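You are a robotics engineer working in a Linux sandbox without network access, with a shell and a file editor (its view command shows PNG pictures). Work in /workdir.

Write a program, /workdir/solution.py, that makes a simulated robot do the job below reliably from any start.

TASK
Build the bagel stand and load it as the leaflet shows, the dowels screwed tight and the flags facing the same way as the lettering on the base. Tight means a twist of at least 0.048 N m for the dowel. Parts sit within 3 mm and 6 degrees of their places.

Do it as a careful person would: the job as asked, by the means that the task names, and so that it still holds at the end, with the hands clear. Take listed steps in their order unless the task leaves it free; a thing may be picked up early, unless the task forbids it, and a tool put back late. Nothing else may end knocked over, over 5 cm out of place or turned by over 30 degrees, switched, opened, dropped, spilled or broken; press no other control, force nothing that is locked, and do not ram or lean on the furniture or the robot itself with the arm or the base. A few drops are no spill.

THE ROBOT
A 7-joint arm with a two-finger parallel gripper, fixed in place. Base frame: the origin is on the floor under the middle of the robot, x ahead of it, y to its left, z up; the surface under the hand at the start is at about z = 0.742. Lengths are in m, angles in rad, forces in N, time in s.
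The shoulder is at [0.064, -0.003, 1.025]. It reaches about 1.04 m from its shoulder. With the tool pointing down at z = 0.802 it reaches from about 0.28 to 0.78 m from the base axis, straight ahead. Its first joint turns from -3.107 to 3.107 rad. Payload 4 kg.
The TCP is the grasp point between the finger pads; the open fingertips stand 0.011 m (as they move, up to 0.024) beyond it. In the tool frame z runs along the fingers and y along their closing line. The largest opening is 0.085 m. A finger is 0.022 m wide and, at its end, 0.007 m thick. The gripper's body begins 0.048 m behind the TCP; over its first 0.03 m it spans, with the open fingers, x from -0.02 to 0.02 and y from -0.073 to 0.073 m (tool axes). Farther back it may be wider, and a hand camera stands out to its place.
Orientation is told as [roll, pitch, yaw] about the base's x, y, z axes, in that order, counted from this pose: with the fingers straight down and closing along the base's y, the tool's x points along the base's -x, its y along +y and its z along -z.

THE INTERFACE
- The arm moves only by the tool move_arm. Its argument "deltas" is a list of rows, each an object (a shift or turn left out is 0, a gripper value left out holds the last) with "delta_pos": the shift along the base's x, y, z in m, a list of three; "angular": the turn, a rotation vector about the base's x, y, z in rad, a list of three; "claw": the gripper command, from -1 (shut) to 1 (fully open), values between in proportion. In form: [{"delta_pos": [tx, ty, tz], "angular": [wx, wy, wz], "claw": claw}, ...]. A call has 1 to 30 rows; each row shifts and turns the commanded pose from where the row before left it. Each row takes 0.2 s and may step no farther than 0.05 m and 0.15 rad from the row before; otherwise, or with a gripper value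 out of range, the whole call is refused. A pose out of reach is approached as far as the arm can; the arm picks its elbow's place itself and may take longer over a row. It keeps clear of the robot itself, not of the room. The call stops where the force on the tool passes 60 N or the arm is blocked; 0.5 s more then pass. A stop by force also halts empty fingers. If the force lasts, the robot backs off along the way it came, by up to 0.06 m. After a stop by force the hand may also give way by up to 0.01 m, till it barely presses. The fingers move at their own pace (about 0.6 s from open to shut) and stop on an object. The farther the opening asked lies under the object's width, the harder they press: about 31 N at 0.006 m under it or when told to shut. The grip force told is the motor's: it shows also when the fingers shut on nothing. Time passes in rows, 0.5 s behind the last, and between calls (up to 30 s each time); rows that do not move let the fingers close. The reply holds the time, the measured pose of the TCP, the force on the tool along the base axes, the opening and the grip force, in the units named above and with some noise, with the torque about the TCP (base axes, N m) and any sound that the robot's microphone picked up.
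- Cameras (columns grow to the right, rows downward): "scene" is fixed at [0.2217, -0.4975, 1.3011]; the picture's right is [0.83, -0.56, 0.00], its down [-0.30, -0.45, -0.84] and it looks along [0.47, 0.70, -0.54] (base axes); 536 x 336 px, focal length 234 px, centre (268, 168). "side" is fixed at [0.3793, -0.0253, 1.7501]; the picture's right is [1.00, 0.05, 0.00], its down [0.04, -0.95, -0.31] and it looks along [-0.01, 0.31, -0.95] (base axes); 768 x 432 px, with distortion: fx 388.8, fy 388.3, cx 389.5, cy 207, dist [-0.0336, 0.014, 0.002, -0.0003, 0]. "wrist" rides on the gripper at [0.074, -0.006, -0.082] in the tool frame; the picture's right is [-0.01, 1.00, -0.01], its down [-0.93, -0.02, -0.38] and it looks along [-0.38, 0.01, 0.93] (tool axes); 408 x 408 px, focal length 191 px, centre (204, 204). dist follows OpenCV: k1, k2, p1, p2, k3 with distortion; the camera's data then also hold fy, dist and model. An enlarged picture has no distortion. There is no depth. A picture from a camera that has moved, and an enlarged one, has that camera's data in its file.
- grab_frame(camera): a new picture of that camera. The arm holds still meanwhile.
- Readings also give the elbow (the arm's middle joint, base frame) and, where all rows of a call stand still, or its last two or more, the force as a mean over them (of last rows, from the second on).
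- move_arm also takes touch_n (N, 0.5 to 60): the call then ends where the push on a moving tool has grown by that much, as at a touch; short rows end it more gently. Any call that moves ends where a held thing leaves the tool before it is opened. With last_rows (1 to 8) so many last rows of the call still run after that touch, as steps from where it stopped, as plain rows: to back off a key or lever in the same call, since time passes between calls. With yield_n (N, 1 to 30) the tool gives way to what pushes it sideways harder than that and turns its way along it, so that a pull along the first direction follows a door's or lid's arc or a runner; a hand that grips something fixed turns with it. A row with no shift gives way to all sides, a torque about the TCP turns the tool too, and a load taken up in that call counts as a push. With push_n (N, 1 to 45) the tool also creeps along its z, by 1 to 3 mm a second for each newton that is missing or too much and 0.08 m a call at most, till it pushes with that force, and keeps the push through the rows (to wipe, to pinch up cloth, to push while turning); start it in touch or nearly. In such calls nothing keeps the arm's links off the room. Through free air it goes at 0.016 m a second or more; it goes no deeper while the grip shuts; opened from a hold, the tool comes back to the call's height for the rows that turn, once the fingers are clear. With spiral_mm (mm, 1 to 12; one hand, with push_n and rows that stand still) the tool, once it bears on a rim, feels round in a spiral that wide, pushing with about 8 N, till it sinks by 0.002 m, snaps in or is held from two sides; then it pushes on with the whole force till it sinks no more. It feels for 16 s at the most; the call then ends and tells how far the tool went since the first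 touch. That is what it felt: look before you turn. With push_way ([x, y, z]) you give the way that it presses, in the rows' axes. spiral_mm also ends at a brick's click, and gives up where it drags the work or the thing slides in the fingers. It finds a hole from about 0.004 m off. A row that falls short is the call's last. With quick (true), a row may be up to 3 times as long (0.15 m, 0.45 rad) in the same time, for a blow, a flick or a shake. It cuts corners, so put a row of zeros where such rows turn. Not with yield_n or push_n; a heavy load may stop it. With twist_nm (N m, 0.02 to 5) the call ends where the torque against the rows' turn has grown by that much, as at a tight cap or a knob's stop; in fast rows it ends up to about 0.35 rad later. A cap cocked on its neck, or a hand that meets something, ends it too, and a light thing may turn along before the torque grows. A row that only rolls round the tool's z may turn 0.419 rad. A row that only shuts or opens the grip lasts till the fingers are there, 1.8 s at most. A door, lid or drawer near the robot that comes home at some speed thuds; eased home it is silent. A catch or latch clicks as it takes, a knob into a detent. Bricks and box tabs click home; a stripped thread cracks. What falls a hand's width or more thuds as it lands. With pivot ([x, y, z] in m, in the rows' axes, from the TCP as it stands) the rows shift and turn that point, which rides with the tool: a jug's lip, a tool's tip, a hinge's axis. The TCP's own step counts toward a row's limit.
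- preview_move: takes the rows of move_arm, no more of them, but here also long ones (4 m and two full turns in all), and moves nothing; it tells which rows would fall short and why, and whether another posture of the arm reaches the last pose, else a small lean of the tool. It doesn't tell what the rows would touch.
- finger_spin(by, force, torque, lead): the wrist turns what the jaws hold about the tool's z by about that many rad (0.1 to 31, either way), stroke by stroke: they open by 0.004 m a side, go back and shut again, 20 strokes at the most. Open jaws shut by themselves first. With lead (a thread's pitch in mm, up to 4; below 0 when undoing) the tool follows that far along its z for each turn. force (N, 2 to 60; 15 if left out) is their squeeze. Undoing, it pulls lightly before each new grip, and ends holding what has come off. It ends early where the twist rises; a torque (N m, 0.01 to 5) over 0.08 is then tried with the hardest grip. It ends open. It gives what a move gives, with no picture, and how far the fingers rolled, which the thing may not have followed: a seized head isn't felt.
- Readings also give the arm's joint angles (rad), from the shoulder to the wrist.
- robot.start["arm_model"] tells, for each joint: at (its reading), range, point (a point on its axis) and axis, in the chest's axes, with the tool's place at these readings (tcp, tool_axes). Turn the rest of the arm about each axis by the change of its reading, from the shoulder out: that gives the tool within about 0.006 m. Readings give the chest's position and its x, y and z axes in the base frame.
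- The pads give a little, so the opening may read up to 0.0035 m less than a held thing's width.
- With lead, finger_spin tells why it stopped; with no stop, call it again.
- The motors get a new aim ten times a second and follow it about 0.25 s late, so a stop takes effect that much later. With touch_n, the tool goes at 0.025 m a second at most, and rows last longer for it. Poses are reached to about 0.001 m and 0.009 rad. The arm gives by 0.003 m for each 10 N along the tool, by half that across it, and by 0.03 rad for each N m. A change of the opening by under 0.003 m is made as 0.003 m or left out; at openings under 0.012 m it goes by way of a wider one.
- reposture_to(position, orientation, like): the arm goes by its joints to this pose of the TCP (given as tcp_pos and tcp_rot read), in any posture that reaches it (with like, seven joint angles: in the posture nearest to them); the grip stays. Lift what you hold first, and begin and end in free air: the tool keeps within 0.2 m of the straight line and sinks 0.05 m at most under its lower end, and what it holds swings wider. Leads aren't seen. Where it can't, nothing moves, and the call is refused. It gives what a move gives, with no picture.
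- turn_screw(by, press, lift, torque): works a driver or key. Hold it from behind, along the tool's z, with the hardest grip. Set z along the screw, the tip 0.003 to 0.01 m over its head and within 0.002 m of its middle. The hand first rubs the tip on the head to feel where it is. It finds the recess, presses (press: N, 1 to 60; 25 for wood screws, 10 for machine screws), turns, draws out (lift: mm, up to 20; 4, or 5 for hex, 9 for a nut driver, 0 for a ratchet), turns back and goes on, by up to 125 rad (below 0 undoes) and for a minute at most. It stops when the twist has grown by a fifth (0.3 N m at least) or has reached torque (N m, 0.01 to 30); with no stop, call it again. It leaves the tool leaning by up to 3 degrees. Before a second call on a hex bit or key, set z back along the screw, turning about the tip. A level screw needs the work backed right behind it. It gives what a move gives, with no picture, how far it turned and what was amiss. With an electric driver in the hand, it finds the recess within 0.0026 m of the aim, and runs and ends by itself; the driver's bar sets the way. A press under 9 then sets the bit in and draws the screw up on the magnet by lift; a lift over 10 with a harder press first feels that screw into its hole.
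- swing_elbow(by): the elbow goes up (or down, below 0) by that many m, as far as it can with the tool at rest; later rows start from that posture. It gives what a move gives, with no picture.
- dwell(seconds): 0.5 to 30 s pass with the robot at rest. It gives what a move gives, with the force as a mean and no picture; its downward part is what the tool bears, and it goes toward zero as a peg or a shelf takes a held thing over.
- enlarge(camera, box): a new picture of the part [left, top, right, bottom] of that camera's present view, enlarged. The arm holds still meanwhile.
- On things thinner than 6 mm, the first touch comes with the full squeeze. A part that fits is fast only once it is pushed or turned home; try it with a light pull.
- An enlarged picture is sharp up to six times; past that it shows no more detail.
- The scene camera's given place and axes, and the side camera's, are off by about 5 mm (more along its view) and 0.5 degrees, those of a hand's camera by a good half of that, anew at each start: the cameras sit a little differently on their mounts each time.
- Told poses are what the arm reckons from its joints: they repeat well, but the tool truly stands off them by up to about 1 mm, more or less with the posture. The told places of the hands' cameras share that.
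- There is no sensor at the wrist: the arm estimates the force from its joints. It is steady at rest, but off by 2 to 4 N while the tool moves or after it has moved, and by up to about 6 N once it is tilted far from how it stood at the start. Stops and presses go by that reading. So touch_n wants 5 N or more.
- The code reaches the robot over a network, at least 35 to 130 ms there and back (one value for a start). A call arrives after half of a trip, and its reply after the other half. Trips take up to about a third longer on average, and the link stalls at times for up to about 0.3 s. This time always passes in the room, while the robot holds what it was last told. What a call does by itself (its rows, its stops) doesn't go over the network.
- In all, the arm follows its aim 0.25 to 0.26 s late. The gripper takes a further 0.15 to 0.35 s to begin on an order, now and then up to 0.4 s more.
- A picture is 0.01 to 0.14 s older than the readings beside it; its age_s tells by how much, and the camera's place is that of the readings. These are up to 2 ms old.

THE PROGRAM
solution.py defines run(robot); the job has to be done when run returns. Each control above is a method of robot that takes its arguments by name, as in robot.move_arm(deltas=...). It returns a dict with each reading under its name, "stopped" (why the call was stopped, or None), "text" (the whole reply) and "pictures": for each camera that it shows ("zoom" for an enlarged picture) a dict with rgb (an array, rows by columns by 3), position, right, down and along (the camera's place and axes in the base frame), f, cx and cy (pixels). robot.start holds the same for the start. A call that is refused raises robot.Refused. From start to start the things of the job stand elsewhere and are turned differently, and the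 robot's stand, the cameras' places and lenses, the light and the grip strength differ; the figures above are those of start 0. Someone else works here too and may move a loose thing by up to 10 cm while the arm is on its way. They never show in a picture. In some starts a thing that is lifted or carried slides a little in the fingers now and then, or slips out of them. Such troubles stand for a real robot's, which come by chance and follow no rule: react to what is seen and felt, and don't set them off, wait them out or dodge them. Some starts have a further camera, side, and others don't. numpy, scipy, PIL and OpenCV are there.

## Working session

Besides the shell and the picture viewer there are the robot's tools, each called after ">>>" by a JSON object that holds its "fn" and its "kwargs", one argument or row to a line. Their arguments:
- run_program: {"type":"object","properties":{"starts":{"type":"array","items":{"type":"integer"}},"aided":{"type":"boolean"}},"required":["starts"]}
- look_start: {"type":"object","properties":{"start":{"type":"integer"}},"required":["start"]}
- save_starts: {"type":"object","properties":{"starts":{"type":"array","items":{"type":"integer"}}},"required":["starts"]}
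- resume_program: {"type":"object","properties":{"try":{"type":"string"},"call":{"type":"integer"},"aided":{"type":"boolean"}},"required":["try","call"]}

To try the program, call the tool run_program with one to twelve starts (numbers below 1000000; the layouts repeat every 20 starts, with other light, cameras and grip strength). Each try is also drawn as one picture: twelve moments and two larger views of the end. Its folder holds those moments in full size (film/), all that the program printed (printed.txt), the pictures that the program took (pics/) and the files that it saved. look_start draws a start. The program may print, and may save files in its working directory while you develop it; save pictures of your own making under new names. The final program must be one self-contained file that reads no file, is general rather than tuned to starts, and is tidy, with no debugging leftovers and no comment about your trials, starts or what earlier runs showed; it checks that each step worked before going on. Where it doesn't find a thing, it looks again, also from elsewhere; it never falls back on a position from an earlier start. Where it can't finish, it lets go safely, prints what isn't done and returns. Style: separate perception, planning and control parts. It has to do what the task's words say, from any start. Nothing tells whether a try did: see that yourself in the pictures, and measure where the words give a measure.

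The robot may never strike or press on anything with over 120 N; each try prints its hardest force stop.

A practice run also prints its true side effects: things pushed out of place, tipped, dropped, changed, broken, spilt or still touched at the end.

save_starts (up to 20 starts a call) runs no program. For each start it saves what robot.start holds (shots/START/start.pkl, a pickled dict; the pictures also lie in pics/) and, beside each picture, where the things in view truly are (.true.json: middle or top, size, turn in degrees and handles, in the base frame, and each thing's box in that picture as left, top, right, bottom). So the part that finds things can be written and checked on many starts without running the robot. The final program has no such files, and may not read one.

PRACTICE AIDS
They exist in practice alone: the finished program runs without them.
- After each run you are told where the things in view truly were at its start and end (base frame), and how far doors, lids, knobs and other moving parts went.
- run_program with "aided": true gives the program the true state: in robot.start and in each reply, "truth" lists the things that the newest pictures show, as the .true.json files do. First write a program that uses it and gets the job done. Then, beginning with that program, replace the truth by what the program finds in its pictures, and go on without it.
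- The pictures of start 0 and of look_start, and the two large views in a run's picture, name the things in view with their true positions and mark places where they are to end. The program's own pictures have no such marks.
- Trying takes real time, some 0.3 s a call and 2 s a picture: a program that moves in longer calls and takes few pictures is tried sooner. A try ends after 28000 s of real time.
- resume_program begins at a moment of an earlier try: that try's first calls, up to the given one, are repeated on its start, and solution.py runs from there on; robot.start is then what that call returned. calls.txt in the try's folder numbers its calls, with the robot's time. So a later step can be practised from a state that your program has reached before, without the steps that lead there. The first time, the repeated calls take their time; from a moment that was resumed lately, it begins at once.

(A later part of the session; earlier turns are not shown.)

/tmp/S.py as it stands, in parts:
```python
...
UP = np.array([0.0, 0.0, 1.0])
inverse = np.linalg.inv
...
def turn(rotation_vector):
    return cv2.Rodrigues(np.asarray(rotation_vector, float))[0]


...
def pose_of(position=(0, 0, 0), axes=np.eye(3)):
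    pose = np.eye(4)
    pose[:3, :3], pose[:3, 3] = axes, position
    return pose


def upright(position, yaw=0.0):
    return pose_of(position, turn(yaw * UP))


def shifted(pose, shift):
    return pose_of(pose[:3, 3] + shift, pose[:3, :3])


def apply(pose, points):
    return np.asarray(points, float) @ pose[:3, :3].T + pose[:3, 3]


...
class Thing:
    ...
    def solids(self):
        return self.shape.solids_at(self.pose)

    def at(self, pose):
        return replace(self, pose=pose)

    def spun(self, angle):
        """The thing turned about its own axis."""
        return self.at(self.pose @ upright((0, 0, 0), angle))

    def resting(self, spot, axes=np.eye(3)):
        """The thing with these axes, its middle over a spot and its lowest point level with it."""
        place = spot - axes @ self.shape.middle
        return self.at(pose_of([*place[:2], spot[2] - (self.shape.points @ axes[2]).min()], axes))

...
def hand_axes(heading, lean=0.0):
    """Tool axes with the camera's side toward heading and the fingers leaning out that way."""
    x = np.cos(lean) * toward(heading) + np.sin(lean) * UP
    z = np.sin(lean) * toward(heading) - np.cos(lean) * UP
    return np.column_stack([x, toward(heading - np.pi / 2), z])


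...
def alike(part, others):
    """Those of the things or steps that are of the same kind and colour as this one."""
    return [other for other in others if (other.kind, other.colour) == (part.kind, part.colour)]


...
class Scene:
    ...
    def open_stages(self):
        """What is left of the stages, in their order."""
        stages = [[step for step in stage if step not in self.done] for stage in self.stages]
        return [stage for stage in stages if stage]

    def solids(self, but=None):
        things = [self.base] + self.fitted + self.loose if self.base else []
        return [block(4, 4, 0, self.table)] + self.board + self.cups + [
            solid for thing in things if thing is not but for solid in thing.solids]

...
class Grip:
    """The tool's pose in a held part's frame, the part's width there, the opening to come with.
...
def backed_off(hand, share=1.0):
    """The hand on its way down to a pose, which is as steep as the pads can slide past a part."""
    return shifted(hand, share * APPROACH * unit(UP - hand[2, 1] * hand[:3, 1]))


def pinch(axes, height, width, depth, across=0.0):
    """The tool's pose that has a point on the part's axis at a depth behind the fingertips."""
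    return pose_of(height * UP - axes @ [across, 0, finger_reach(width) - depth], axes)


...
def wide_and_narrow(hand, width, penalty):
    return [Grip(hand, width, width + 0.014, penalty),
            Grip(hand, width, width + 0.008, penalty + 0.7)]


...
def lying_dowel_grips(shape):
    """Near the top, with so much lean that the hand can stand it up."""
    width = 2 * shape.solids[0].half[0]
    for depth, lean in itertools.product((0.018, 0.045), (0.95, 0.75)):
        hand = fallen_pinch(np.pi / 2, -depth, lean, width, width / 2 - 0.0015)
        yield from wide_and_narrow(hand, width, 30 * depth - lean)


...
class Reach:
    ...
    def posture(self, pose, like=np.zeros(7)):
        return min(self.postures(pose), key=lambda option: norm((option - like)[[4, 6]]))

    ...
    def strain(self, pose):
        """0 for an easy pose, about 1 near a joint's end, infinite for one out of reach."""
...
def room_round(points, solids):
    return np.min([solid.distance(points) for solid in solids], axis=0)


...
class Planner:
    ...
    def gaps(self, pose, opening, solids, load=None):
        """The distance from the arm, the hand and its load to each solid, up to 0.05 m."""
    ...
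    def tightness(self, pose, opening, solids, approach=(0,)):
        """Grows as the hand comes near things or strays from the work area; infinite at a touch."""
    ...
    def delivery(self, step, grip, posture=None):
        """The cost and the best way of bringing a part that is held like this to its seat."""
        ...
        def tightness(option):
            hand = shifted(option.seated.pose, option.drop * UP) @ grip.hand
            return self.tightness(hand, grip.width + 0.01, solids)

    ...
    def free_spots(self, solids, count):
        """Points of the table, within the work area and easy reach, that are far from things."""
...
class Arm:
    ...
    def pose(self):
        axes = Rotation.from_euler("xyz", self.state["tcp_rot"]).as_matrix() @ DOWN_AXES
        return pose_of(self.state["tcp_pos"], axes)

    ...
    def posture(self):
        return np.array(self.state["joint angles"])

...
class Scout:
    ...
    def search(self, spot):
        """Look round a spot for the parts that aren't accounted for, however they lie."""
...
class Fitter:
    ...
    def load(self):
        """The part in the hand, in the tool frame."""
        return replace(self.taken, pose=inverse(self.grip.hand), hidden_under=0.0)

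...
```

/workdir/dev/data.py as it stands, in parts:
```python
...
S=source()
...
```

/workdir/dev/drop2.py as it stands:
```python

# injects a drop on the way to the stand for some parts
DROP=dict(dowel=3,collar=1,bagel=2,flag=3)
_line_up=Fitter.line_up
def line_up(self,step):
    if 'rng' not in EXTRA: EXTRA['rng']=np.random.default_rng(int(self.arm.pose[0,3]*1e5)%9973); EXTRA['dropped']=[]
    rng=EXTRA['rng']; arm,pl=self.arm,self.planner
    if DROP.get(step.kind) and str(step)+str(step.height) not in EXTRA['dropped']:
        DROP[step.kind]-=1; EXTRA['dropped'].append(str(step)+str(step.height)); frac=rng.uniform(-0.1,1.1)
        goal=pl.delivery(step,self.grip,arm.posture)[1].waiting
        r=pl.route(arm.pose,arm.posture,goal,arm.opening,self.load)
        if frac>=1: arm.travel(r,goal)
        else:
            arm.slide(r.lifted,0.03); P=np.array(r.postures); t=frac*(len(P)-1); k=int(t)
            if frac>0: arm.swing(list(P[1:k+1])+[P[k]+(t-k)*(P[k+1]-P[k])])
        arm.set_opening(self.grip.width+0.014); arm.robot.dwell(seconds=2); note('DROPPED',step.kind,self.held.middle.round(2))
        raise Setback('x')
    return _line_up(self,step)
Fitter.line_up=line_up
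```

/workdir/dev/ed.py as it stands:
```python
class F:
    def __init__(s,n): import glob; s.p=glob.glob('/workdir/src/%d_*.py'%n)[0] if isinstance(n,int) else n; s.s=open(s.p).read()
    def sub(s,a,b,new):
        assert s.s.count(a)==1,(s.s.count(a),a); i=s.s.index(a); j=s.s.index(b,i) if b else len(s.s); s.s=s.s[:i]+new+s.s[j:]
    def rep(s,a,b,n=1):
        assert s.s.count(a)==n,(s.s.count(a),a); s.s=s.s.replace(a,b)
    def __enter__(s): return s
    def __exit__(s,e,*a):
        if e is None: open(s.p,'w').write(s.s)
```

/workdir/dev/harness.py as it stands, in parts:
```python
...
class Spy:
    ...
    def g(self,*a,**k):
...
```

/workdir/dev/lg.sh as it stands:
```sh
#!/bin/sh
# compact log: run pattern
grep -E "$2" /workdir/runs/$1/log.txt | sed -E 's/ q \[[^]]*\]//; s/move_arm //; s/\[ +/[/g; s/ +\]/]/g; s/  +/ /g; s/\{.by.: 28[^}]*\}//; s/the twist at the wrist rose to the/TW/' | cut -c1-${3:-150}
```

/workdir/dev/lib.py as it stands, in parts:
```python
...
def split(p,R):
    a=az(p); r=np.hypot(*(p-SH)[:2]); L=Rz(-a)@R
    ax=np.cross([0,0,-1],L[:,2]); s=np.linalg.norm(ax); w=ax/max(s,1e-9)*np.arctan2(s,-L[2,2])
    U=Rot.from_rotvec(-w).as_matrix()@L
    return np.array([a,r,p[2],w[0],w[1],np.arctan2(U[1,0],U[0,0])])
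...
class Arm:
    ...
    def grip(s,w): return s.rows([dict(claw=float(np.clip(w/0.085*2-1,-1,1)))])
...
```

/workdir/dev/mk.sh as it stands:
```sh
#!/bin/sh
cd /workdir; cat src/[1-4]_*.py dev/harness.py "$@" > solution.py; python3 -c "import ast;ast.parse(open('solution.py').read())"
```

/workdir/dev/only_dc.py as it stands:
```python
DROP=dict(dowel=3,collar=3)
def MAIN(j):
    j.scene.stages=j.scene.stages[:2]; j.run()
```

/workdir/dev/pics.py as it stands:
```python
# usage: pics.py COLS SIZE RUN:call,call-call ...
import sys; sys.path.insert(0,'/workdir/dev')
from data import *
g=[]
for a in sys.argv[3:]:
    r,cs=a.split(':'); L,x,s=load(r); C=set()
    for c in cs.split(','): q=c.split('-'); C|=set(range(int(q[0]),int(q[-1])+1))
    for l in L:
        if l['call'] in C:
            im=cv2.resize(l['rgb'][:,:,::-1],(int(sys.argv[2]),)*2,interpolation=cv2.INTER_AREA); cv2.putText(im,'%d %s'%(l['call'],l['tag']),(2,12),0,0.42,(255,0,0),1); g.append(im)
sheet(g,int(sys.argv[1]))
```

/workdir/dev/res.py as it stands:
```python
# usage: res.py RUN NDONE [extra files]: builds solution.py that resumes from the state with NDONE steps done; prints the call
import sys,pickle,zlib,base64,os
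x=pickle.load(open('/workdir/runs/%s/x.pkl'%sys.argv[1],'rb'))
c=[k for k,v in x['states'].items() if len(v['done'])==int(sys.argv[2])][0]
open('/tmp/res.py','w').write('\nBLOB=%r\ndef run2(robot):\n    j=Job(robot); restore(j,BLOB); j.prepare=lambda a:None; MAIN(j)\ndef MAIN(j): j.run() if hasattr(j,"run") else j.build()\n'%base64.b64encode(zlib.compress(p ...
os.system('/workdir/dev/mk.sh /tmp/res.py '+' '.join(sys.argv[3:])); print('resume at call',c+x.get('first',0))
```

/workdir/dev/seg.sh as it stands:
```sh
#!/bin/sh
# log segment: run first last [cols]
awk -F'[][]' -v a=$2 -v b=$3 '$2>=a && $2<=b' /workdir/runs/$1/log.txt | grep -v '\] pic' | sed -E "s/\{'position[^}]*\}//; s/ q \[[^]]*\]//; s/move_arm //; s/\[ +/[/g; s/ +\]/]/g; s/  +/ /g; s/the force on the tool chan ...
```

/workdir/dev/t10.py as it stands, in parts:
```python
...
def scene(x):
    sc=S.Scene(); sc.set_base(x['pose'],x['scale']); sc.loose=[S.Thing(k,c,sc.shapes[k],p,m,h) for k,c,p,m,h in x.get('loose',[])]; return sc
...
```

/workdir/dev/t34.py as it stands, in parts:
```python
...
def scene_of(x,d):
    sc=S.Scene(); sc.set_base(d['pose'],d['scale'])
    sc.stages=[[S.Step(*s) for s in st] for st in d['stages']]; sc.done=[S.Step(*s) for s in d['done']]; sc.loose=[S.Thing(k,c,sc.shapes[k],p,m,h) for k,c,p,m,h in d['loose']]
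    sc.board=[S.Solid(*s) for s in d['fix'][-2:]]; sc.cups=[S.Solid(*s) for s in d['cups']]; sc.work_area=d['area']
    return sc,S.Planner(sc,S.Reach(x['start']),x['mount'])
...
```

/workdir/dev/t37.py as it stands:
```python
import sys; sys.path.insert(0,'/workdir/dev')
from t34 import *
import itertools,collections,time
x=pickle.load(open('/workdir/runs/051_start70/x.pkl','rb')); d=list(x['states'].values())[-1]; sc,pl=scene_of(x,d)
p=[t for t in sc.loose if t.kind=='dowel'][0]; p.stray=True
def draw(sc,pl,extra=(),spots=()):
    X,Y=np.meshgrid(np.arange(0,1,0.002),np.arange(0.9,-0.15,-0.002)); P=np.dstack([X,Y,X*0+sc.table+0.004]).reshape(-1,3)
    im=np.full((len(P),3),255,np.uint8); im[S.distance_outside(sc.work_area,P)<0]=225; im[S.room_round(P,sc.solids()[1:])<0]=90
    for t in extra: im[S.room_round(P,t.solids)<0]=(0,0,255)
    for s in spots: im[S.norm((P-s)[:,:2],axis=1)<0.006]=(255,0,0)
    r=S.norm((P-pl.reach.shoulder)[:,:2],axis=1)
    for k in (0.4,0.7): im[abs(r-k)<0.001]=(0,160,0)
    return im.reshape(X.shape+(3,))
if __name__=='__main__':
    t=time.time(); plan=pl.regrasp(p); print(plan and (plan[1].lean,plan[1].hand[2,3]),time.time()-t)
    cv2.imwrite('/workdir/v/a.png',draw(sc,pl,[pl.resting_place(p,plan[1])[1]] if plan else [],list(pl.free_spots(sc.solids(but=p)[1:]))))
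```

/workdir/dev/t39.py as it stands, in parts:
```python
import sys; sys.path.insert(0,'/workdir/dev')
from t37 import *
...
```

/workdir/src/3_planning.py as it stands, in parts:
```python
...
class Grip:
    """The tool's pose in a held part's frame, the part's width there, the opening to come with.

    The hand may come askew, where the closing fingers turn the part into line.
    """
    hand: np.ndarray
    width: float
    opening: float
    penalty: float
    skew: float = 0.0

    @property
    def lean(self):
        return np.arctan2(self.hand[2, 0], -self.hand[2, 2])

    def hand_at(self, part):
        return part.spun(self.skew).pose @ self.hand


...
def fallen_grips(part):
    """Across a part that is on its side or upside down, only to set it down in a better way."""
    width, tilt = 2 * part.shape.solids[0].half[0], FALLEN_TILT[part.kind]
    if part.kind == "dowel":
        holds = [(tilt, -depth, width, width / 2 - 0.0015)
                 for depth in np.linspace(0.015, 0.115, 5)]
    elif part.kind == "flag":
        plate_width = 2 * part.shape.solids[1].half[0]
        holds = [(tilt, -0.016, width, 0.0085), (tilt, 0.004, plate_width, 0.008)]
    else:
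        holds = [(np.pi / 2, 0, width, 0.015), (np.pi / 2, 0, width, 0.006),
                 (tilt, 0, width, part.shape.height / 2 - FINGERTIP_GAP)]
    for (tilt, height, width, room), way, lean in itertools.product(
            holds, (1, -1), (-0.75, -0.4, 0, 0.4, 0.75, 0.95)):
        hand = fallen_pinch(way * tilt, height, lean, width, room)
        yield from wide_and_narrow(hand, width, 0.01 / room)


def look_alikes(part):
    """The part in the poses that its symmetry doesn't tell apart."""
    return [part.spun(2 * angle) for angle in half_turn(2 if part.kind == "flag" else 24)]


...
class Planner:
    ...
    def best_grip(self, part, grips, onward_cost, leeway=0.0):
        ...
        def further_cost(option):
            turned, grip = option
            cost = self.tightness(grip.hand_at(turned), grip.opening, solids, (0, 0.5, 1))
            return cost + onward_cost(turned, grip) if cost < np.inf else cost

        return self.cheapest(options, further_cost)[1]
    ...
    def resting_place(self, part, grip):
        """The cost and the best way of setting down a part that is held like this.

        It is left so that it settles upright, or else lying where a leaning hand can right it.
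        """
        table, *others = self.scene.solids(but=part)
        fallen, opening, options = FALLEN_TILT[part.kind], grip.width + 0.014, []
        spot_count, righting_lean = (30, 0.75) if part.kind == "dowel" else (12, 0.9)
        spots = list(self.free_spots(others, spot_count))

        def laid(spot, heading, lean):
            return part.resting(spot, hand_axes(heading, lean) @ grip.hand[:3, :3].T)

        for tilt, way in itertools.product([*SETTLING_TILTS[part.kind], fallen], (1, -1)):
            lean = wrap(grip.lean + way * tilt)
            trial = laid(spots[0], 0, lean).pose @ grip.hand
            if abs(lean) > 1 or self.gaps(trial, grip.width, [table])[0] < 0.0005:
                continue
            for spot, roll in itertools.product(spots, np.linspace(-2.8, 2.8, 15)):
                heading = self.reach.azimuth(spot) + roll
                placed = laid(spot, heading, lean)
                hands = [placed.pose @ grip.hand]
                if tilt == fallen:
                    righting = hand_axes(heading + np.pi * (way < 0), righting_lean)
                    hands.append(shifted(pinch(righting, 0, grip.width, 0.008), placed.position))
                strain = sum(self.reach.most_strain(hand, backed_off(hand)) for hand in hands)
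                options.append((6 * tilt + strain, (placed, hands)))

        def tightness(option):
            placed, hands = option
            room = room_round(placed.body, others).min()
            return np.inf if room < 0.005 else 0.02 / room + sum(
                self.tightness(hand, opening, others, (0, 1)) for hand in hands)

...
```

View /workdir/v/dowel.png

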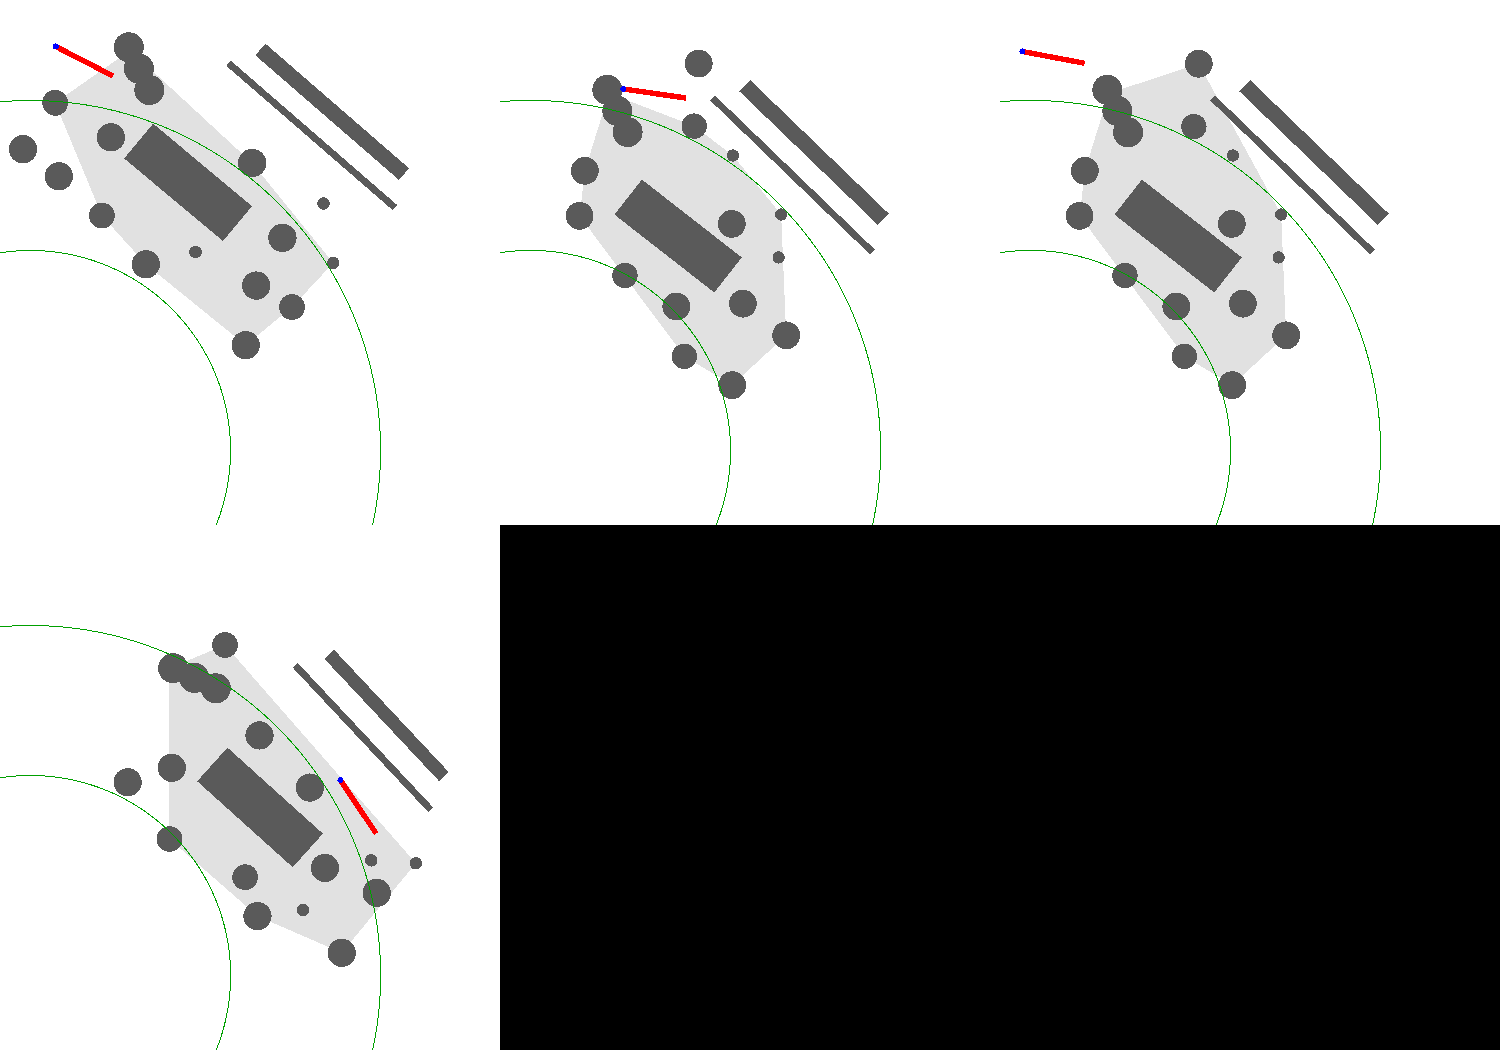

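```bash
cd /workdir && cat > /tmp/e.py <<'EOF'
import sys; sys.path.insert(0,'/workdir/dev')
from ed import *
with F(3) as f:
    f.rep('''    The hand may come askew, where the closing fingers turn the part into line.
''','''    The hand may come askew about the z of a hinge; the closing fingers turn the part into line.
''')
    f.rep('''    skew: float = 0.0

''','''    skew: float = 0.0
    hinge: np.ndarray = field(default_factory=pose_of)

''')
    f.rep('''    def hand_at(self, part):
        return part.spun(self.skew).pose @ self.hand
''','''    def aligned(self, part):
        """The part as the closing fingers leave it."""
        return part.at(part.pose @ self.hinge @ upright((0, 0, 0), self.skew) @ inverse(self.hinge))

    def hand_at(self, part):
        return self.aligned(part).pose @ self.hand
''')
    f.rep('''        yield from wide_and_narrow(hand, width, 0.01 / room)
''','''        yield from wide_and_narrow(hand, width, 0.01 / room)
        if part.kind == "dowel" and 0 < abs(lean) < 0.8:
            hinge = pose_of(height * UP, turn([tilt, 0, 0]))
            for skew in (-0.5, 0.5):
                yield Grip(hand, width, 0.04, 0.02 / room, skew, hinge)
''')
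    f.rep('''            turned, grip = option
            cost = self.tightness''','''            turned, grip = option
            if grip.skew and room_round(grip.aligned(turned).body, others).min() < 0:
                return np.inf
            cost = self.tightness''')
EOF
python3 /tmp/e.py; sed -i 's/list(pl.free_spots(sc.solids(but=p)\[1:\]))/[]/' dev/t37.py; python3 dev/t39.py dowel 1 > /tmp/o2.txt 2>&1 & python3 dev/t39.py dowel 0; wait; cat /tmp/o2.txt
```

```text
dowel Counter({'RG': 32, 'G': 6, 'RRG': 2}) [10.5 40.8]
Still running in the background as job /tmp/bash_jobs.1000/b173a3cf9649 (pid 9997).
```

```bash
cd /workdir && cat /tmp/o2.txt; cat > dev/force_skew.py <<'EOF'
_fg=fallen_grips
def fallen_grips(p):
    G=list(_fg(p)); return [g for g in G if g.skew] if p.kind=='dowel' and len(JOB[-1].scene.done)>=1 else G
EOF
python3 dev/res.py 049_start70 0 dev/drop2.py dev/only_dc.py dev/force_skew.py
```

```text
/workdir/runs/049_start72 1 RRRRR [0.344 0.207 0.752] [0.414 0.186 0.752]
/workdir/runs/049_start72 2 RRRRR [0.34  0.214 0.752] [0.409 0.19  0.752]
dowel Counter({'RG': 28, 'G': 6, 'RRG': 2, 'RRRRR': 2, 'RRRG': 1, 'nRG': 1}) [ 10.5 117.1]
resume at call 40
```

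>>> {"fn": "resume_program", "kwargs": {
  "try": "049_start70",
  "call": 40
}}

```text
start 70: the program ran to its end; ended at 2147 s after 807 calls; force stops 0; side effects: none; picture: runs/052_start70/film.png
truly, at the start (base frame, m): collar middle [0.35, 0.356, 0.741], turned 41.0 degrees; plain mini bagel middle [0.575, 0.141, 0.745], turned -59.0 degrees; plain mini bagel middle [0.482, 0.098, 0.745], turned 19.0 degrees; plain mini bagel middle [0.297, 0.458, 0.745], turned 111.0 degrees; plain flag middle [0.819, 0.279, 0.76], turned -20.0 degrees; collar middle [0.353, 0.244, 0.741], turned -130.0 degrees; cocoa mini bagel middle [0.204, 0.459, 0.745], turned -102.0 degrees; cocoa mini bagel middle [0.369, 0.531, 0.745], turned 28.0 degrees; green tea flag middle [0.734, 0.226, 0.76], turned -58.0 degrees; collar middle [0.426, 0.174, 0.741], turned -144.0 degrees; green tea mini bagel middle [0.535, -0.022, 0.745], turned 50.0 degrees; green tea mini bagel middle [0.239, 0.554, 0.745], turned 27.0 degrees; green tea mini bagel middle [0.661, 0.079, 0.745], turned 14.0 degrees; cocoa flag middle [0.523, 0.481, 0.76], turned 19.0 degrees; dowel middle [0.412, 0.668, 0.815], turned -129.0 degrees; dowel middle [0.458, 0.636, 0.815], turned -129.0 degrees
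truly, at the end (base frame, m): collar middle [0.556, 0.287, 0.772], turned -31.0 degrees; plain mini bagel middle [0.575, 0.141, 0.745], turned -59.0 degrees; plain mini bagel middle [0.482, 0.098, 0.745], turned 19.0 degrees; plain mini bagel middle [0.297, 0.458, 0.745], turned 111.0 degrees; plain flag middle [0.819, 0.279, 0.76], turned -20.0 degrees; collar middle [0.43, 0.424, 0.772], turned 176.0 degrees; cocoa mini bagel middle [0.204, 0.459, 0.745], turned -102.0 degrees; cocoa mini bagel middle [0.369, 0.531, 0.745], turned 28.0 degrees; green tea flag middle [0.734, 0.226, 0.76], turned -58.0 degrees; collar middle [0.494, 0.356, 0.772], turned 9.0 degrees; green tea mini bagel middle [0.535, -0.022, 0.745], turned 50.0 degrees; green tea mini bagel middle [0.239, 0.554, 0.745], turned 27.0 degrees; green tea mini bagel middle [0.661, 0.079, 0.745], turned 14.0 degrees; cocoa flag middle [0.526, 0.512, 0.76], turned 2.0 degrees; dowel middle [0.556, 0.287, 0.827], turned 47.0 degrees; dowel middle [0.493, 0.355, 0.827], turned 5.0 degrees
The stand is built and loaded.
done 6 cpu 271 ; [211] SETBACK take the part isn't in the hand; [265] SETBACK take the part isn't in the hand; [336] REARRANGE dowel True; [399] DROPPED dowel [0.54 0.4  0.89]; [399] SETBACK put x; [470] REARRANGE dowel True; [532] line_up   [('heard', 'thud')]; [533] DROPPED collar [0.4  0.4  0.93]; [533] SETBACK put x; [627] line_up   [('heard', 'thud')]; [628] DROPPED collar [0.49 0.26 0.92]; [628] SETBACK put x; [730] line_up   [('heard', 'thud')]; [731] DROPPED collar [0.35 0.36 0.92]; [731] SETBACK put x
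```

```bash
cd /workdir && dev/lg.sh 052_start70 'NOTE|STRAYS|CHOSE|\] entry|track_base' 140 | grep -v pic | head -70
```

```text
[14] CHOSE dowel beech [0.4912 0.5983 0.8899] m 1.00 tilt 0.05 lean 0.25 w 0.012 op 0.032 skew 0.0
[19] NOTE DROPPED dowel [0.44 0.42 0.86]
[19] NOTE SETBACK put x
[36] fit track_base base wood m 0.94 d [-0.3 -0.1 0.] rot [0. 0. 0.] [0.4946 0.3559 0.7637]
[60] STRAYS [('beech', '1.00', [0.538, 0.461, 0.739], 90)]
[67] STRAYS [('beech', '1.00', [0.538, 0.461, 0.739], 90)]
[74] CHOSE dowel beech [0.607 0.4295 0.7389] m 1.00 tilt 1.57 lean -1.57 w 0.012 op 0.026 skew 0.0
[81] NOTE REARRANGE dowel True
[89] STRAYS [('beech', '1.00', [0.679, 0.287, 0.739], 90)]
[97] CHOSE dowel beech [0.6539 0.2152 0.7389] m 1.00 tilt 1.57 lean -0.82 w 0.012 op 0.026 skew 0.0
[103] entry [0.6 0.2 0.]
[150] CHOSE dowel beech [0.4612 0.6327 0.8899] m 1.00 tilt 0.06 lean 0.25 w 0.012 op 0.032 skew 0.0
[155] NOTE DROPPED dowel [0.49 0.35 0.89]
[155] NOTE SETBACK put x
[172] fit track_base base wood m 0.93 d [-2.5 0.6 0.] rot [0. 0. 0.8] [0.4924 0.3565 0.7637]
[172] fit track_base base wood m 0.91 d [1.4 -3.4 0.] rot [0. 0. 2.3] [0.4924 0.3565 0.7637]
[172] fit track_base base wood m 0.31 d [7.2 -5.8 0.] rot [0. 0. 1.5] [0.2022 0.6741 0.7637]
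[172] fit track_base base wood m 0.31 d [0.2 -0. 0.] rot [0. 0. 0.2] [0.2024 0.6741 0.7637]
[172] fit track_base base wood m 0.26 d [-2.8 2.1 0.] rot [0. 0. 1.2] [0.1881 0.706 0.7637]
[172] fit track_base base wood m 0.26 d [-0.1 0.5 0.] rot [0. 0. -0.] [0.188 0.7065 0.7637]
[173] reposture_to track_base 0 {'position': [0.3696329057949991, 0.2910524564422754, 0.93125172592441], 'orientation': [-2.2219129943268356
[175] reposture_to track_base 0 {'position': [0.47974414129067267, 0.25235885822757215, 0.9312471737369984], 'orientation': [-3.064101654048
[176] fit track_base base wood m 0.89 d [0.1 -0. 0.] rot [0. 0. -0.] [0.4925 0.3565 0.7637]
[197] STRAYS [('beech', '1.00', [0.56, 0.422, 0.757], 105)]
[204] STRAYS [('beech', '1.00', [0.56, 0.422, 0.757], 105)]
[211] CHOSE dowel beech [0.6165 0.4688 0.7369] m 1.00 tilt 1.84 lean 1.97 w 0.012 op 0.040 skew -0.5
[211] NOTE SETBACK take the part isn't in the hand
[230] fit track_base base wood m 0.90 d [0.2 0.1 0.] rot [0. 0. 0.1] [0.4926 0.3566 0.7637]
[248] STRAYS [('beech', '1.00', [0.549, 0.44, 0.756], 104)]
[258] STRAYS [('beech', '1.00', [0.549, 0.44, 0.755], 104)]
[265] CHOSE dowel beech [0.6198 0.46 0.7367] m 1.00 tilt 1.82 lean 1.97 w 0.012 op 0.040 skew -0.5
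[265] NOTE SETBACK take the part isn't in the hand
[284] fit track_base base wood m 0.90 d [-0.1 0. 0.] rot [0. 0. 0.] [0.4923 0.3565 0.7637]
[292] STRAYS [('red', '0.97', [0.525, 0.511, 0.76], 0)]
[312] STRAYS [('beech', '1.00', [0.544, 0.469, 0.739], 90), ('red', '0.97', [0.525, 0.511, 0.76], 0)]
[321] STRAYS [('beech', '1.00', [0.544, 0.469, 0.739], 90), ('red', '0.97', [0.525, 0.511, 0.76], 0)]
[328] CHOSE dowel beech [0.617 0.4493 0.7389] m 1.00 tilt 1.57 lean -0.82 w 0.012 op 0.040 skew 0.5
[336] NOTE REARRANGE dowel True
[343] STRAYS [('beech', '1.00', [0.702, 0.159, 0.739], 90), ('red', '0.97', [0.525, 0.511, 0.76], 0)]
[350] CHOSE dowel beech [0.6371 0.1969 0.7389] m 1.00 tilt 1.57 lean -0.82 w 0.012 op 0.026 skew 0.0
[356] entry [0.3 0.6 0.]
[394] CHOSE dowel beech [0.4086 0.6638 0.8903] m 1.00 tilt 0.06 lean 0.25 w 0.012 op 0.032 skew 0.0
[399] NOTE DROPPED dowel [0.54 0.4 0.89]
[399] NOTE SETBACK put x
[416] fit track_base base wood m 0.94 d [-0.1 -2. 0.] rot [0. 0. 0.] [0.4924 0.3545 0.7637]
[430] STRAYS [('red', '0.96', [0.525, 0.511, 0.76], 0)]
[448] STRAYS [('beech', '1.00', [0.585, 0.48, 0.739], 90), ('red', '0.96', [0.525, 0.511, 0.76], 0)]
[456] STRAYS [('beech', '1.00', [0.586, 0.48, 0.739], 90), ('red', '0.96', [0.525, 0.511, 0.76], 0)]
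[463] CHOSE dowel beech [0.6238 0.5452 0.7389] m 1.00 tilt 1.57 lean -1.97 w 0.012 op 0.040 skew -0.5
[470] NOTE REARRANGE dowel True
[477] STRAYS [('beech', '1.00', [0.486, 0.227, 0.739], 90), ('red', '0.96', [0.525, 0.511, 0.76], 0)]
[488] CHOSE dowel beech [0.4322 0.2805 0.7389] m 1.00 tilt 1.57 lean -0.82 w 0.012 op 0.020 skew 0.0
[494] entry [0.7 -0.9 0.]
[527] CHOSE collar white [0.3527 0.2443 0.7415] m 0.91 tilt 0.00 lean 0.65 w 0.056 op 0.070 skew 0.0
[532] NOTE line_up [('heard', 'thud')]
[533] NOTE DROPPED collar [0.4 0.4 0.93]
[533] NOTE SETBACK put x
[550] fit track_base base wood m 0.88 d [-0.2 -1.8 0.] rot [0. 0. 0.] [0.4922 0.3547 0.7637]
[562] STRAYS [('red', '0.96', [0.525, 0.511, 0.76], 0)]
[579] STRAYS [('white', '1.00', [0.393, 0.396, 0.772], 0), ('red', '0.96', [0.525, 0.511, 0.76], 0)]
[585] STRAYS [('white', '1.00', [0.393, 0.396, 0.772], 0), ('red', '0.96', [0.525, 0.511, 0.76], 0)]
[593] CHOSE collar white [0.3931 0.3956 0.7719] m 1.00 tilt 0.00 lean 0.65 w 0.056 op 0.070 skew 0.0
[597] entry [1. -0.9 0.]
[599] entry [0.9 -0.8 0.]
[623] CHOSE collar white [0.4248 0.1738 0.7416] m 0.92 tilt 0.00 lean 0.65 w 0.056 op 0.070 skew 0.0
[627] NOTE line_up [('heard', 'thud')]
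[628] NOTE DROPPED collar [0.49 0.26 0.92]
[628] NOTE SETBACK put x
[647] fit track_base base wood m 0.89 d [-0.2 -1.8 0.] rot [0. 0. -0.1] [0.4923 0.3547 0.7637]
[662] STRAYS [('red', '0.95', [0.525, 0.511, 0.76], 0)]
```

```bash
cd /workdir && dev/seg.sh 052_start70 152 156; dev/seg.sh 052_start70 208 213;  dev/seg.sh 052_start70 262 267; python3 dev/pics.py 4 320 052_start70:200-208,262
```

```text
[152] line_up 2 t520 [0.4599 0.6304 0.9505] F [-0.7 0.3 0.] op 0.0120 43.8N 
[153] reposture_to line_up 0 t523 [0.4912 0.3503 0.9531] F [-0.6 1. 0.] op 0.0120 50.3N 
[154] line_up 2 t524 [0.4912 0.3502 0.9531] F [-0.5 1. 0.4] op 0.0267 0.5N 
[155] dwell line_up 0 {'seconds': 2} t527 [0.4912 0.3501 0.9531] F [-0.5 1. 0.5] op 0.0267 0.0N 
[155] NOTE DROPPED dowel [0.49 0.35 0.89]
[155] NOTE SETBACK put x
[156] fit measure_load dowel beech m 0.06 d [-0.9 -2.4 0.] rot [0.1 -0. -0.] [0.491 0.3496 0.9615]
[156] fit measure_load dowel beech m 0.09 d [-1. -2.5 0.] rot [2.5 -0.9 -0.] [0.4909 0.3496 0.9615]
[156] fit measure_load dowel beech m 0.08 d [-0.9 -2.7 -0.] rot [2.6 -0.9 -0.] [0.491 0.3493 0.9615]
[208] fit grasp dowel beech m 0.98 d [0.2 0.7 -0.] rot [0. -0. -0.] [0.6167 0.4695 0.7369]
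[209] grasp 2 t635 [0.5933 0.44 0.8091] F [0.2 0. -0.6] op 0.0395 0.0N 
[210] grasp 12 {'touch_n': 7} t638 [0.5918 0.444 0.7683] F [-0.2 0.1 0.5] op 0.0395 0.0N 
[211] grasp 2 t640 [0.5935 0.4464 0.7755] F [0.7 2.8 7.3] op 0.0065 1.5N 
[211] CHOSE dowel beech [0.6165 0.4688 0.7369] m 1.00 tilt 1.84 lean 1.97 w 0.012 op 0.040 skew -0.5
[211] NOTE SETBACK take the part isn't in the hand
[212] fit measure_load dowel beech m 0.37 d [-0.8 3. 0.3] rot [-0. 0. 0.] [0.6244 0.4578 0.7411]
[212] fit measure_load dowel beech m 0.33 d [-3.4 1.6 0.2] rot [0.1 -0.6 -0.1] [0.6219 0.4565 0.7409]
[212] fit measure_load dowel beech m 0.39 d [-3.5 1.7 0.2] rot [-0.7 4.8 0.5] [0.6218 0.4565 0.7409]
[213] let_go 2 t642 [0.5936 0.4464 0.7751] F [-0.2 -0.6 0.2] op 0.0265 0.0N 
[262] fit grasp dowel beech m 0.93 d [0.4 0.9 -0.] rot [-0. -0. -0.] [0.6201 0.461 0.7367]
[263] grasp 2 t746 [0.5855 0.4429 0.8069] F [0.5 -0.7 -0.3] op 0.0405 0.1N 
[264] grasp 11 {'touch_n': 7} t749 [0.5867 0.4463 0.7689] F [0.1 0.1 0.8] op 0.0405 0.1N 
[265] grasp 2 t750 [0.5868 0.4465 0.7687] F [0. -0.5 0.3] op 0.0067 0.1N 
[265] CHOSE dowel beech [0.6198 0.46 0.7367] m 1.00 tilt 1.82 lean 1.97 w 0.012 op 0.040 skew -0.5
[265] NOTE SETBACK take the part isn't in the hand
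[266] fit measure_load dowel beech m 0.21 d [-4.1 3. 0.2] rot [0. 0.1 0.] [0.6152 0.4439 0.7343]
[266] fit measure_load dowel beech m 0.15 d [-3.6 0.2 -0.1] rot [0. 0.1 0.] [0.6158 0.4412 0.734]
[266] fit measure_load dowel beech m 0.16 d [-3.6 0.1 -0.1] rot [-0. -0.1 -0.] [0.6158 0.4411 0.734]
[267] let_go 2 t752 [0.5868 0.4465 0.7688] F [0. -0.6 0.2] op 0.0255 0.0N 
```

View /workdir/v/a.png

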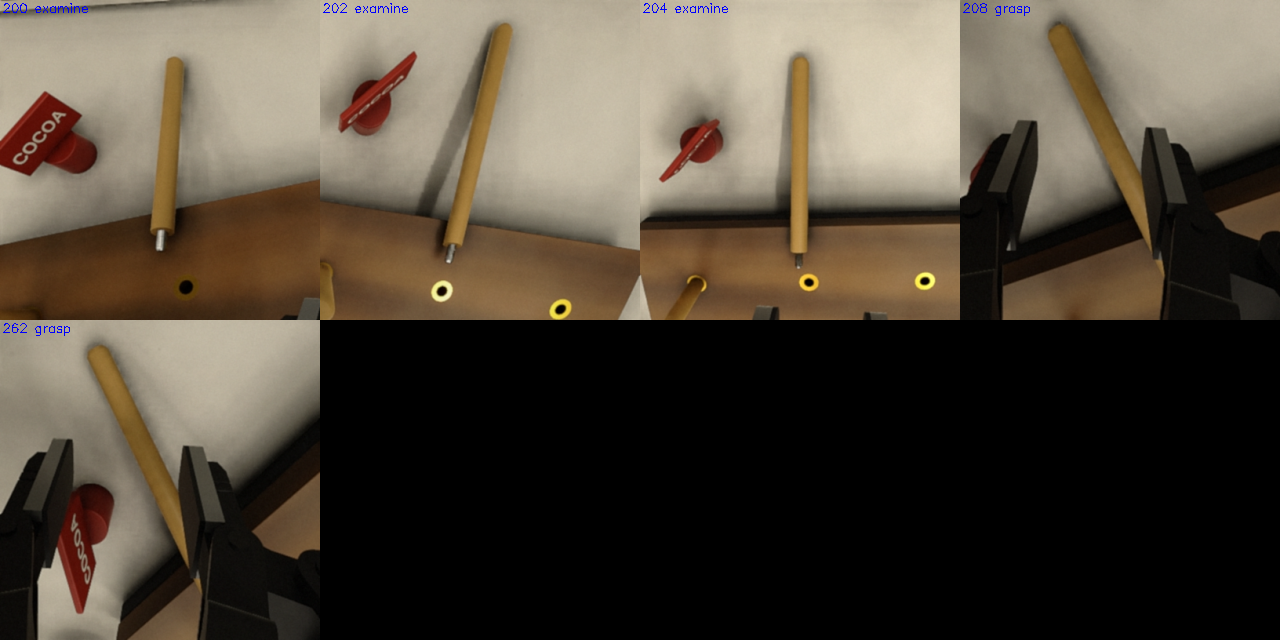

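```bash
cd /workdir && cat > /tmp/e.py <<'EOF'
import sys; sys.path.insert(0,'/workdir/dev')
from ed import *
with F(3) as f:
    f.rep('''        if part.kind == "dowel" and 0 < abs(lean) < 0.8:
''','''        if part.kind == "dowel" and abs(part.pose[2, 2]) < 0.05 and 0 < abs(lean) < 0.8:
''')
    f.rep("yield Grip(hand, width, 0.04, 0.02 / room, skew, hinge)","yield Grip(hand, width, 0.04, 0.03 / room, skew, hinge)")
EOF
python3 /tmp/e.py; cat > dev/t40.py <<'EOF'
import sys; sys.path.insert(0,'/workdir/dev')
from t34 import *
x=pickle.load(open('/workdir/runs/049_start72/x.pkl','rb')); d=[v for v in x['states'].values() if len(v['done'])==2][0]; sc,pl=scene_of(x,d); step=sc.open_stages[0][0]
o=S.alike(step,sc.loose)[0]; sc.loose.remove(o); G=list(S.lying_dowel_grips(o.shape)); hd=np.arctan2(0.19-0.214,0.409-0.34)
p=S.replace(o,hidden_under=0.0,stray=True).resting(np.array([0.409,0.19,sc.table]),S.hand_axes(hd,0.95)@G[0].hand[:3,:3].T); sc.loose.append(p); sol=sc.solids(but=p)
for g in G:
    h=g.hand_at(p); print(h[:3,3],pl.reach.strain(h),pl.reach.strain(S.backed_off(h)),pl.tightness(h,g.opening,sol,(0,.5,1)),pl.gaps(h,g.opening,sol).min(),pl.delivery(step,g)[0])
h=S.shifted(S.pinch(S.hand_axes(hd,0.75),0,0.012,0.008),p.position); print(h[:3,3],pl.reach.strain(h),pl.reach.posture(h))
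EOF
python3 dev/t40.py; dev/seg.sh 052_start70 103 140 | grep -vE 'reposture|fit' | head -30
```

```text
[0.34540508 0.21211997 0.7703484 ] 0.6134663247424491 0.7782873589402932 inf -0.0008301003099215887 0.0901320069969105
[0.34540508 0.21211997 0.7703484 ] 0.6134663247424491 0.7782873589402932 inf 0.0008179755939571182 0.0901320069969105
[0.34908636 0.21083953 0.7724811 ] 0.7484182775977366 0.8402302753528159 inf -0.003051051614732625 0.06502058361604278
[0.34908636 0.21083953 0.7724811 ] 0.7484182775977366 0.8402302753528159 inf -0.0009184836887385847 0.06502058361604278
[0.37090649 0.20324992 0.7703484 ] 0.6160183867673437 0.7731257588297965 inf -0.008743757887494 0.07574041611933222
[0.37090649 0.20324992 0.7703484 ] 0.6160183867673437 0.7731257588297965 inf -0.005753385280933318 0.07574041611933222
[0.37458778 0.20196947 0.7724811 ] 0.7063106151596112 0.7850753914121291 inf -0.008755874644867219 0.07899800329724478
[0.37458778 0.20196947 0.7724811 ] 0.7063106151596112 0.7850753914121291 inf -0.0057529340034305 0.07899800329724478
[0.32978376 0.21755347 0.76359204] 0.7389878604610163 [ 1.33029534  0.846093    0.          2.35853204 -1.59720112 -0.74619673
 -0.0925103 ]
[103] entry [0.6 0.2 0.]
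[104] poise 3 t300 [0.4108 0.4267 0.9185] F [-1.2 1.3 -0.2] op 0.0120 53.3N 
[106] poise 2 t302 [0.4088 0.4269 0.9173] F [-0.7 0.8 -1.] op 0.0120 53.0N 
[107] poise 2 t303 [0.4086 0.4268 0.917] F [-1.2 0.9 -0.7] op 0.0120 53.1N 
[108] poise 2 t304 [0.4087 0.4268 0.9183] F [-1. 0.8 -0.9] op 0.0120 53.2N 
[110] poise 2 t305 [0.4072 0.427 0.9169] F [0.4 0.4 0.3] op 0.0120 52.6N 
[111] poise 2 t306 [0.4071 0.4271 0.917] F [0.1 0.3 0.5] op 0.0120 52.8N 
[112] thread_on 18 {'touch_n': 6} t310 [0.4097 0.4267 0.8975] F [-1.2 1.1 1.2] op 0.0120 53.1N stopped in row 18: 
[113] let_go 2 t311 [0.4097 0.4267 0.8975] F [-1.6 1. 0.8] op 0.0255 0.1N 
[114] thread_on 4 t313 [0.4093 0.427 0.9474] F [-1.6 1.8 -0.4] op 0.0260 0.0N 
[115] tighten 2 t314 [0.4093 0.427 0.9473] F [-1.7 1.7 -0.3] op 0.0355 0.1N 
[116] tighten 2 t315 [0.4093 0.427 0.9773] F [-2.8 1.4 -0.1] op 0.0360 0.0N 
[118] tighten 2 t320 [0.4331 0.4258 0.9473] F [-0.4 0.3 0.2] op 0.0360 0.0N 
[119] tighten 2 t322 [0.4332 0.4259 0.9478] F [-0.4 0.3 0.2] op 0.0360 0.1N 
[121] tighten 12 {'touch_n': 7} t325 [0.4336 0.4255 0.8962] F [0.2 0. -0.2] op 0.0360 0.1N 
[122] finger_spin tighten 0 {'by': 28, 'force': 15, 'torque': 0.07, 'lead': 1.0} t387 [0.4306 0.4255 0.8948] F [-0.1 0. -1.] op 0.
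[123] finger_spin tighten 0 {'by': 28, 'force': 15, 'torque': 0.07, 'lead': 1.0} t454 [0.4304 0.4251 0.8932] F [-0.2 -0.3 -0.1] op
[124] finger_spin tighten 0 {'by': 28, 'force': 15, 'torque': 0.07, 'lead': 1.0} t465 [0.4305 0.4252 0.8934] F [0.1 -0.2 -1.1] op 
[125] tighten 2 t467 [0.4305 0.4252 0.8934] F [0.2 -0.2 -1.1] op 0.0305 0.0N 
[126] tighten 4 t468 [0.4306 0.4256 0.944] F [-1.1 0.5 -1.3] op 0.0305 0.1N 
[131] inspect 3 t481 [0.5014 0.2859 0.9667] F [-2.4 0.3 1.2] op 0.0305 0.1N 
[134] inspect 2 t488 [0.2595 0.3552 0.9366] F [-1.5 0.1 1.3] op 0.0305 0.0N 
[135] MISFIT beech dowel on the left 0.03
[135] STATE saved 1
[138] revisit 3 t492 [0.3168 0.51 0.953] F [-1.9 0.8 1.] op 0.0305 0.0N 
```

```bash
cd /workdir && cat > /tmp/e.py <<'EOF'
import sys; sys.path.insert(0,'/workdir/dev')
from ed import *
with F(3) as f:
    f.rep('''                    righting = hand_axes(heading + np.pi * (way < 0), righting_lean)
                    hands.append(shifted(pinch(righting, 0, grip.width, 0.008), placed.position))
''','''                    hands.append(righting_hand(placed, heading + np.pi * (way < 0), grip.width))
''')
    f.rep('''        spot_count, righting_lean = (30, 0.75) if part.kind == "dowel" else (12, 0.9)
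        spots = list(self.free_spots(others, spot_count))
''','''        spots = list(self.free_spots(others, 30 if part.kind == "dowel" else 12))
''')
    f.rep('''def look_alikes(part):''','''def righting_hand(part, heading, width):
    """About the pose in which the hand takes a fallen part to stand it up."""
    lean, height = (0.75, -0.02) if part.kind == "dowel" else (0.9, 0)
    return shifted(pinch(hand_axes(heading, lean), 0, width, 0.008), apply(part.pose, height * UP))


def look_alikes(part):''')
EOF
python3 /tmp/e.py; for r in runs/04[89]*; do grep -h '\] entry' $r/log.txt | python3 -c "
import sys,re,numpy as np
print(np.round([np.hypot(*map(float,re.search(r'entry \[(.*)\]',l)[1].split()[:2])) if 'None' not in l else 99 for l in sys.stdin],1))"; done; timeout 560 python3 dev/t39.py dowel 1
```

```text
[1.3 1.  0.2 2.  1.  0.8 1.3 1.1 3.4 0.8 1.7 1.8 1.5 2.3 0.8 1.5 1.4]
[0.4 0.7 0.4 0.9 0.7 0.5 0.9 0.3 0.4 0.9 0.2 0.6 1.3 1.4 1.4 1.9 0.8]
[0.4 0.7 0.5 0.7 1.  0.9 0.6 0.8 1.4 0.6 1.9 1.  0.7 0.4 0.4 0.9 0.4]
[0.2 0.2 0.9 0.6 0.3 1.1 0.8 1.2 0.6 1.1 0.7 0.8 1.3 0.4 0.3 1.1 1.4]
[0.1 0.9 0.5 0.4 0.2 0.2 0.4 0.2 0.  0.3 0.1 0.3 0.6 0.4 1.1 0.5 0.3]
[0.4 0.  0.1 1.1 0.7 0.4 0.7 0.7 0.7 1.  0.7 0.9 0.9 0.7 0.9 0.5 0.7]
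[0.7 0.5 0.7 0.3 0.1 1.3 0.5 0.3 1.5 1.6 0.4 0.2 0.6 0.4 1.3 0.8 1.3]
[0.1 0.6 0.4 0.7 0.9 0.6 0.9 0.9 0.7 1.  0.9 0.7 0.5 0.7 0.9 0.6 0.1]
[0.1 0.4 0.4 1.7 0.4 1.3 1.1 0.6 0.9 0.5 1.  0.7 0.5 0.5 0.5 1.  0.3]
[0.1 0.1 0.4 0.7 0.4 0.3 0.2 0.5 0.7 0.5 0.3 0.8 0.4 0.1 1.  0.4 0.6]
dowel Counter({'RG': 30, 'G': 9, 'nRG': 1}) [ 7.8 29.1]
```

```bash
cd /workdir && python3 dev/lint.py; awk 'length>100{print FILENAME":"FNR": "$0}' src/*.py; dev/mk.sh; rm -rf old/src_ctx7; cp -r src old/src_ctx7
```

```text
unused top ['run']
long [('tumbled_candidates', 36), ('resting_place', 33), ('drag', 33)]
```

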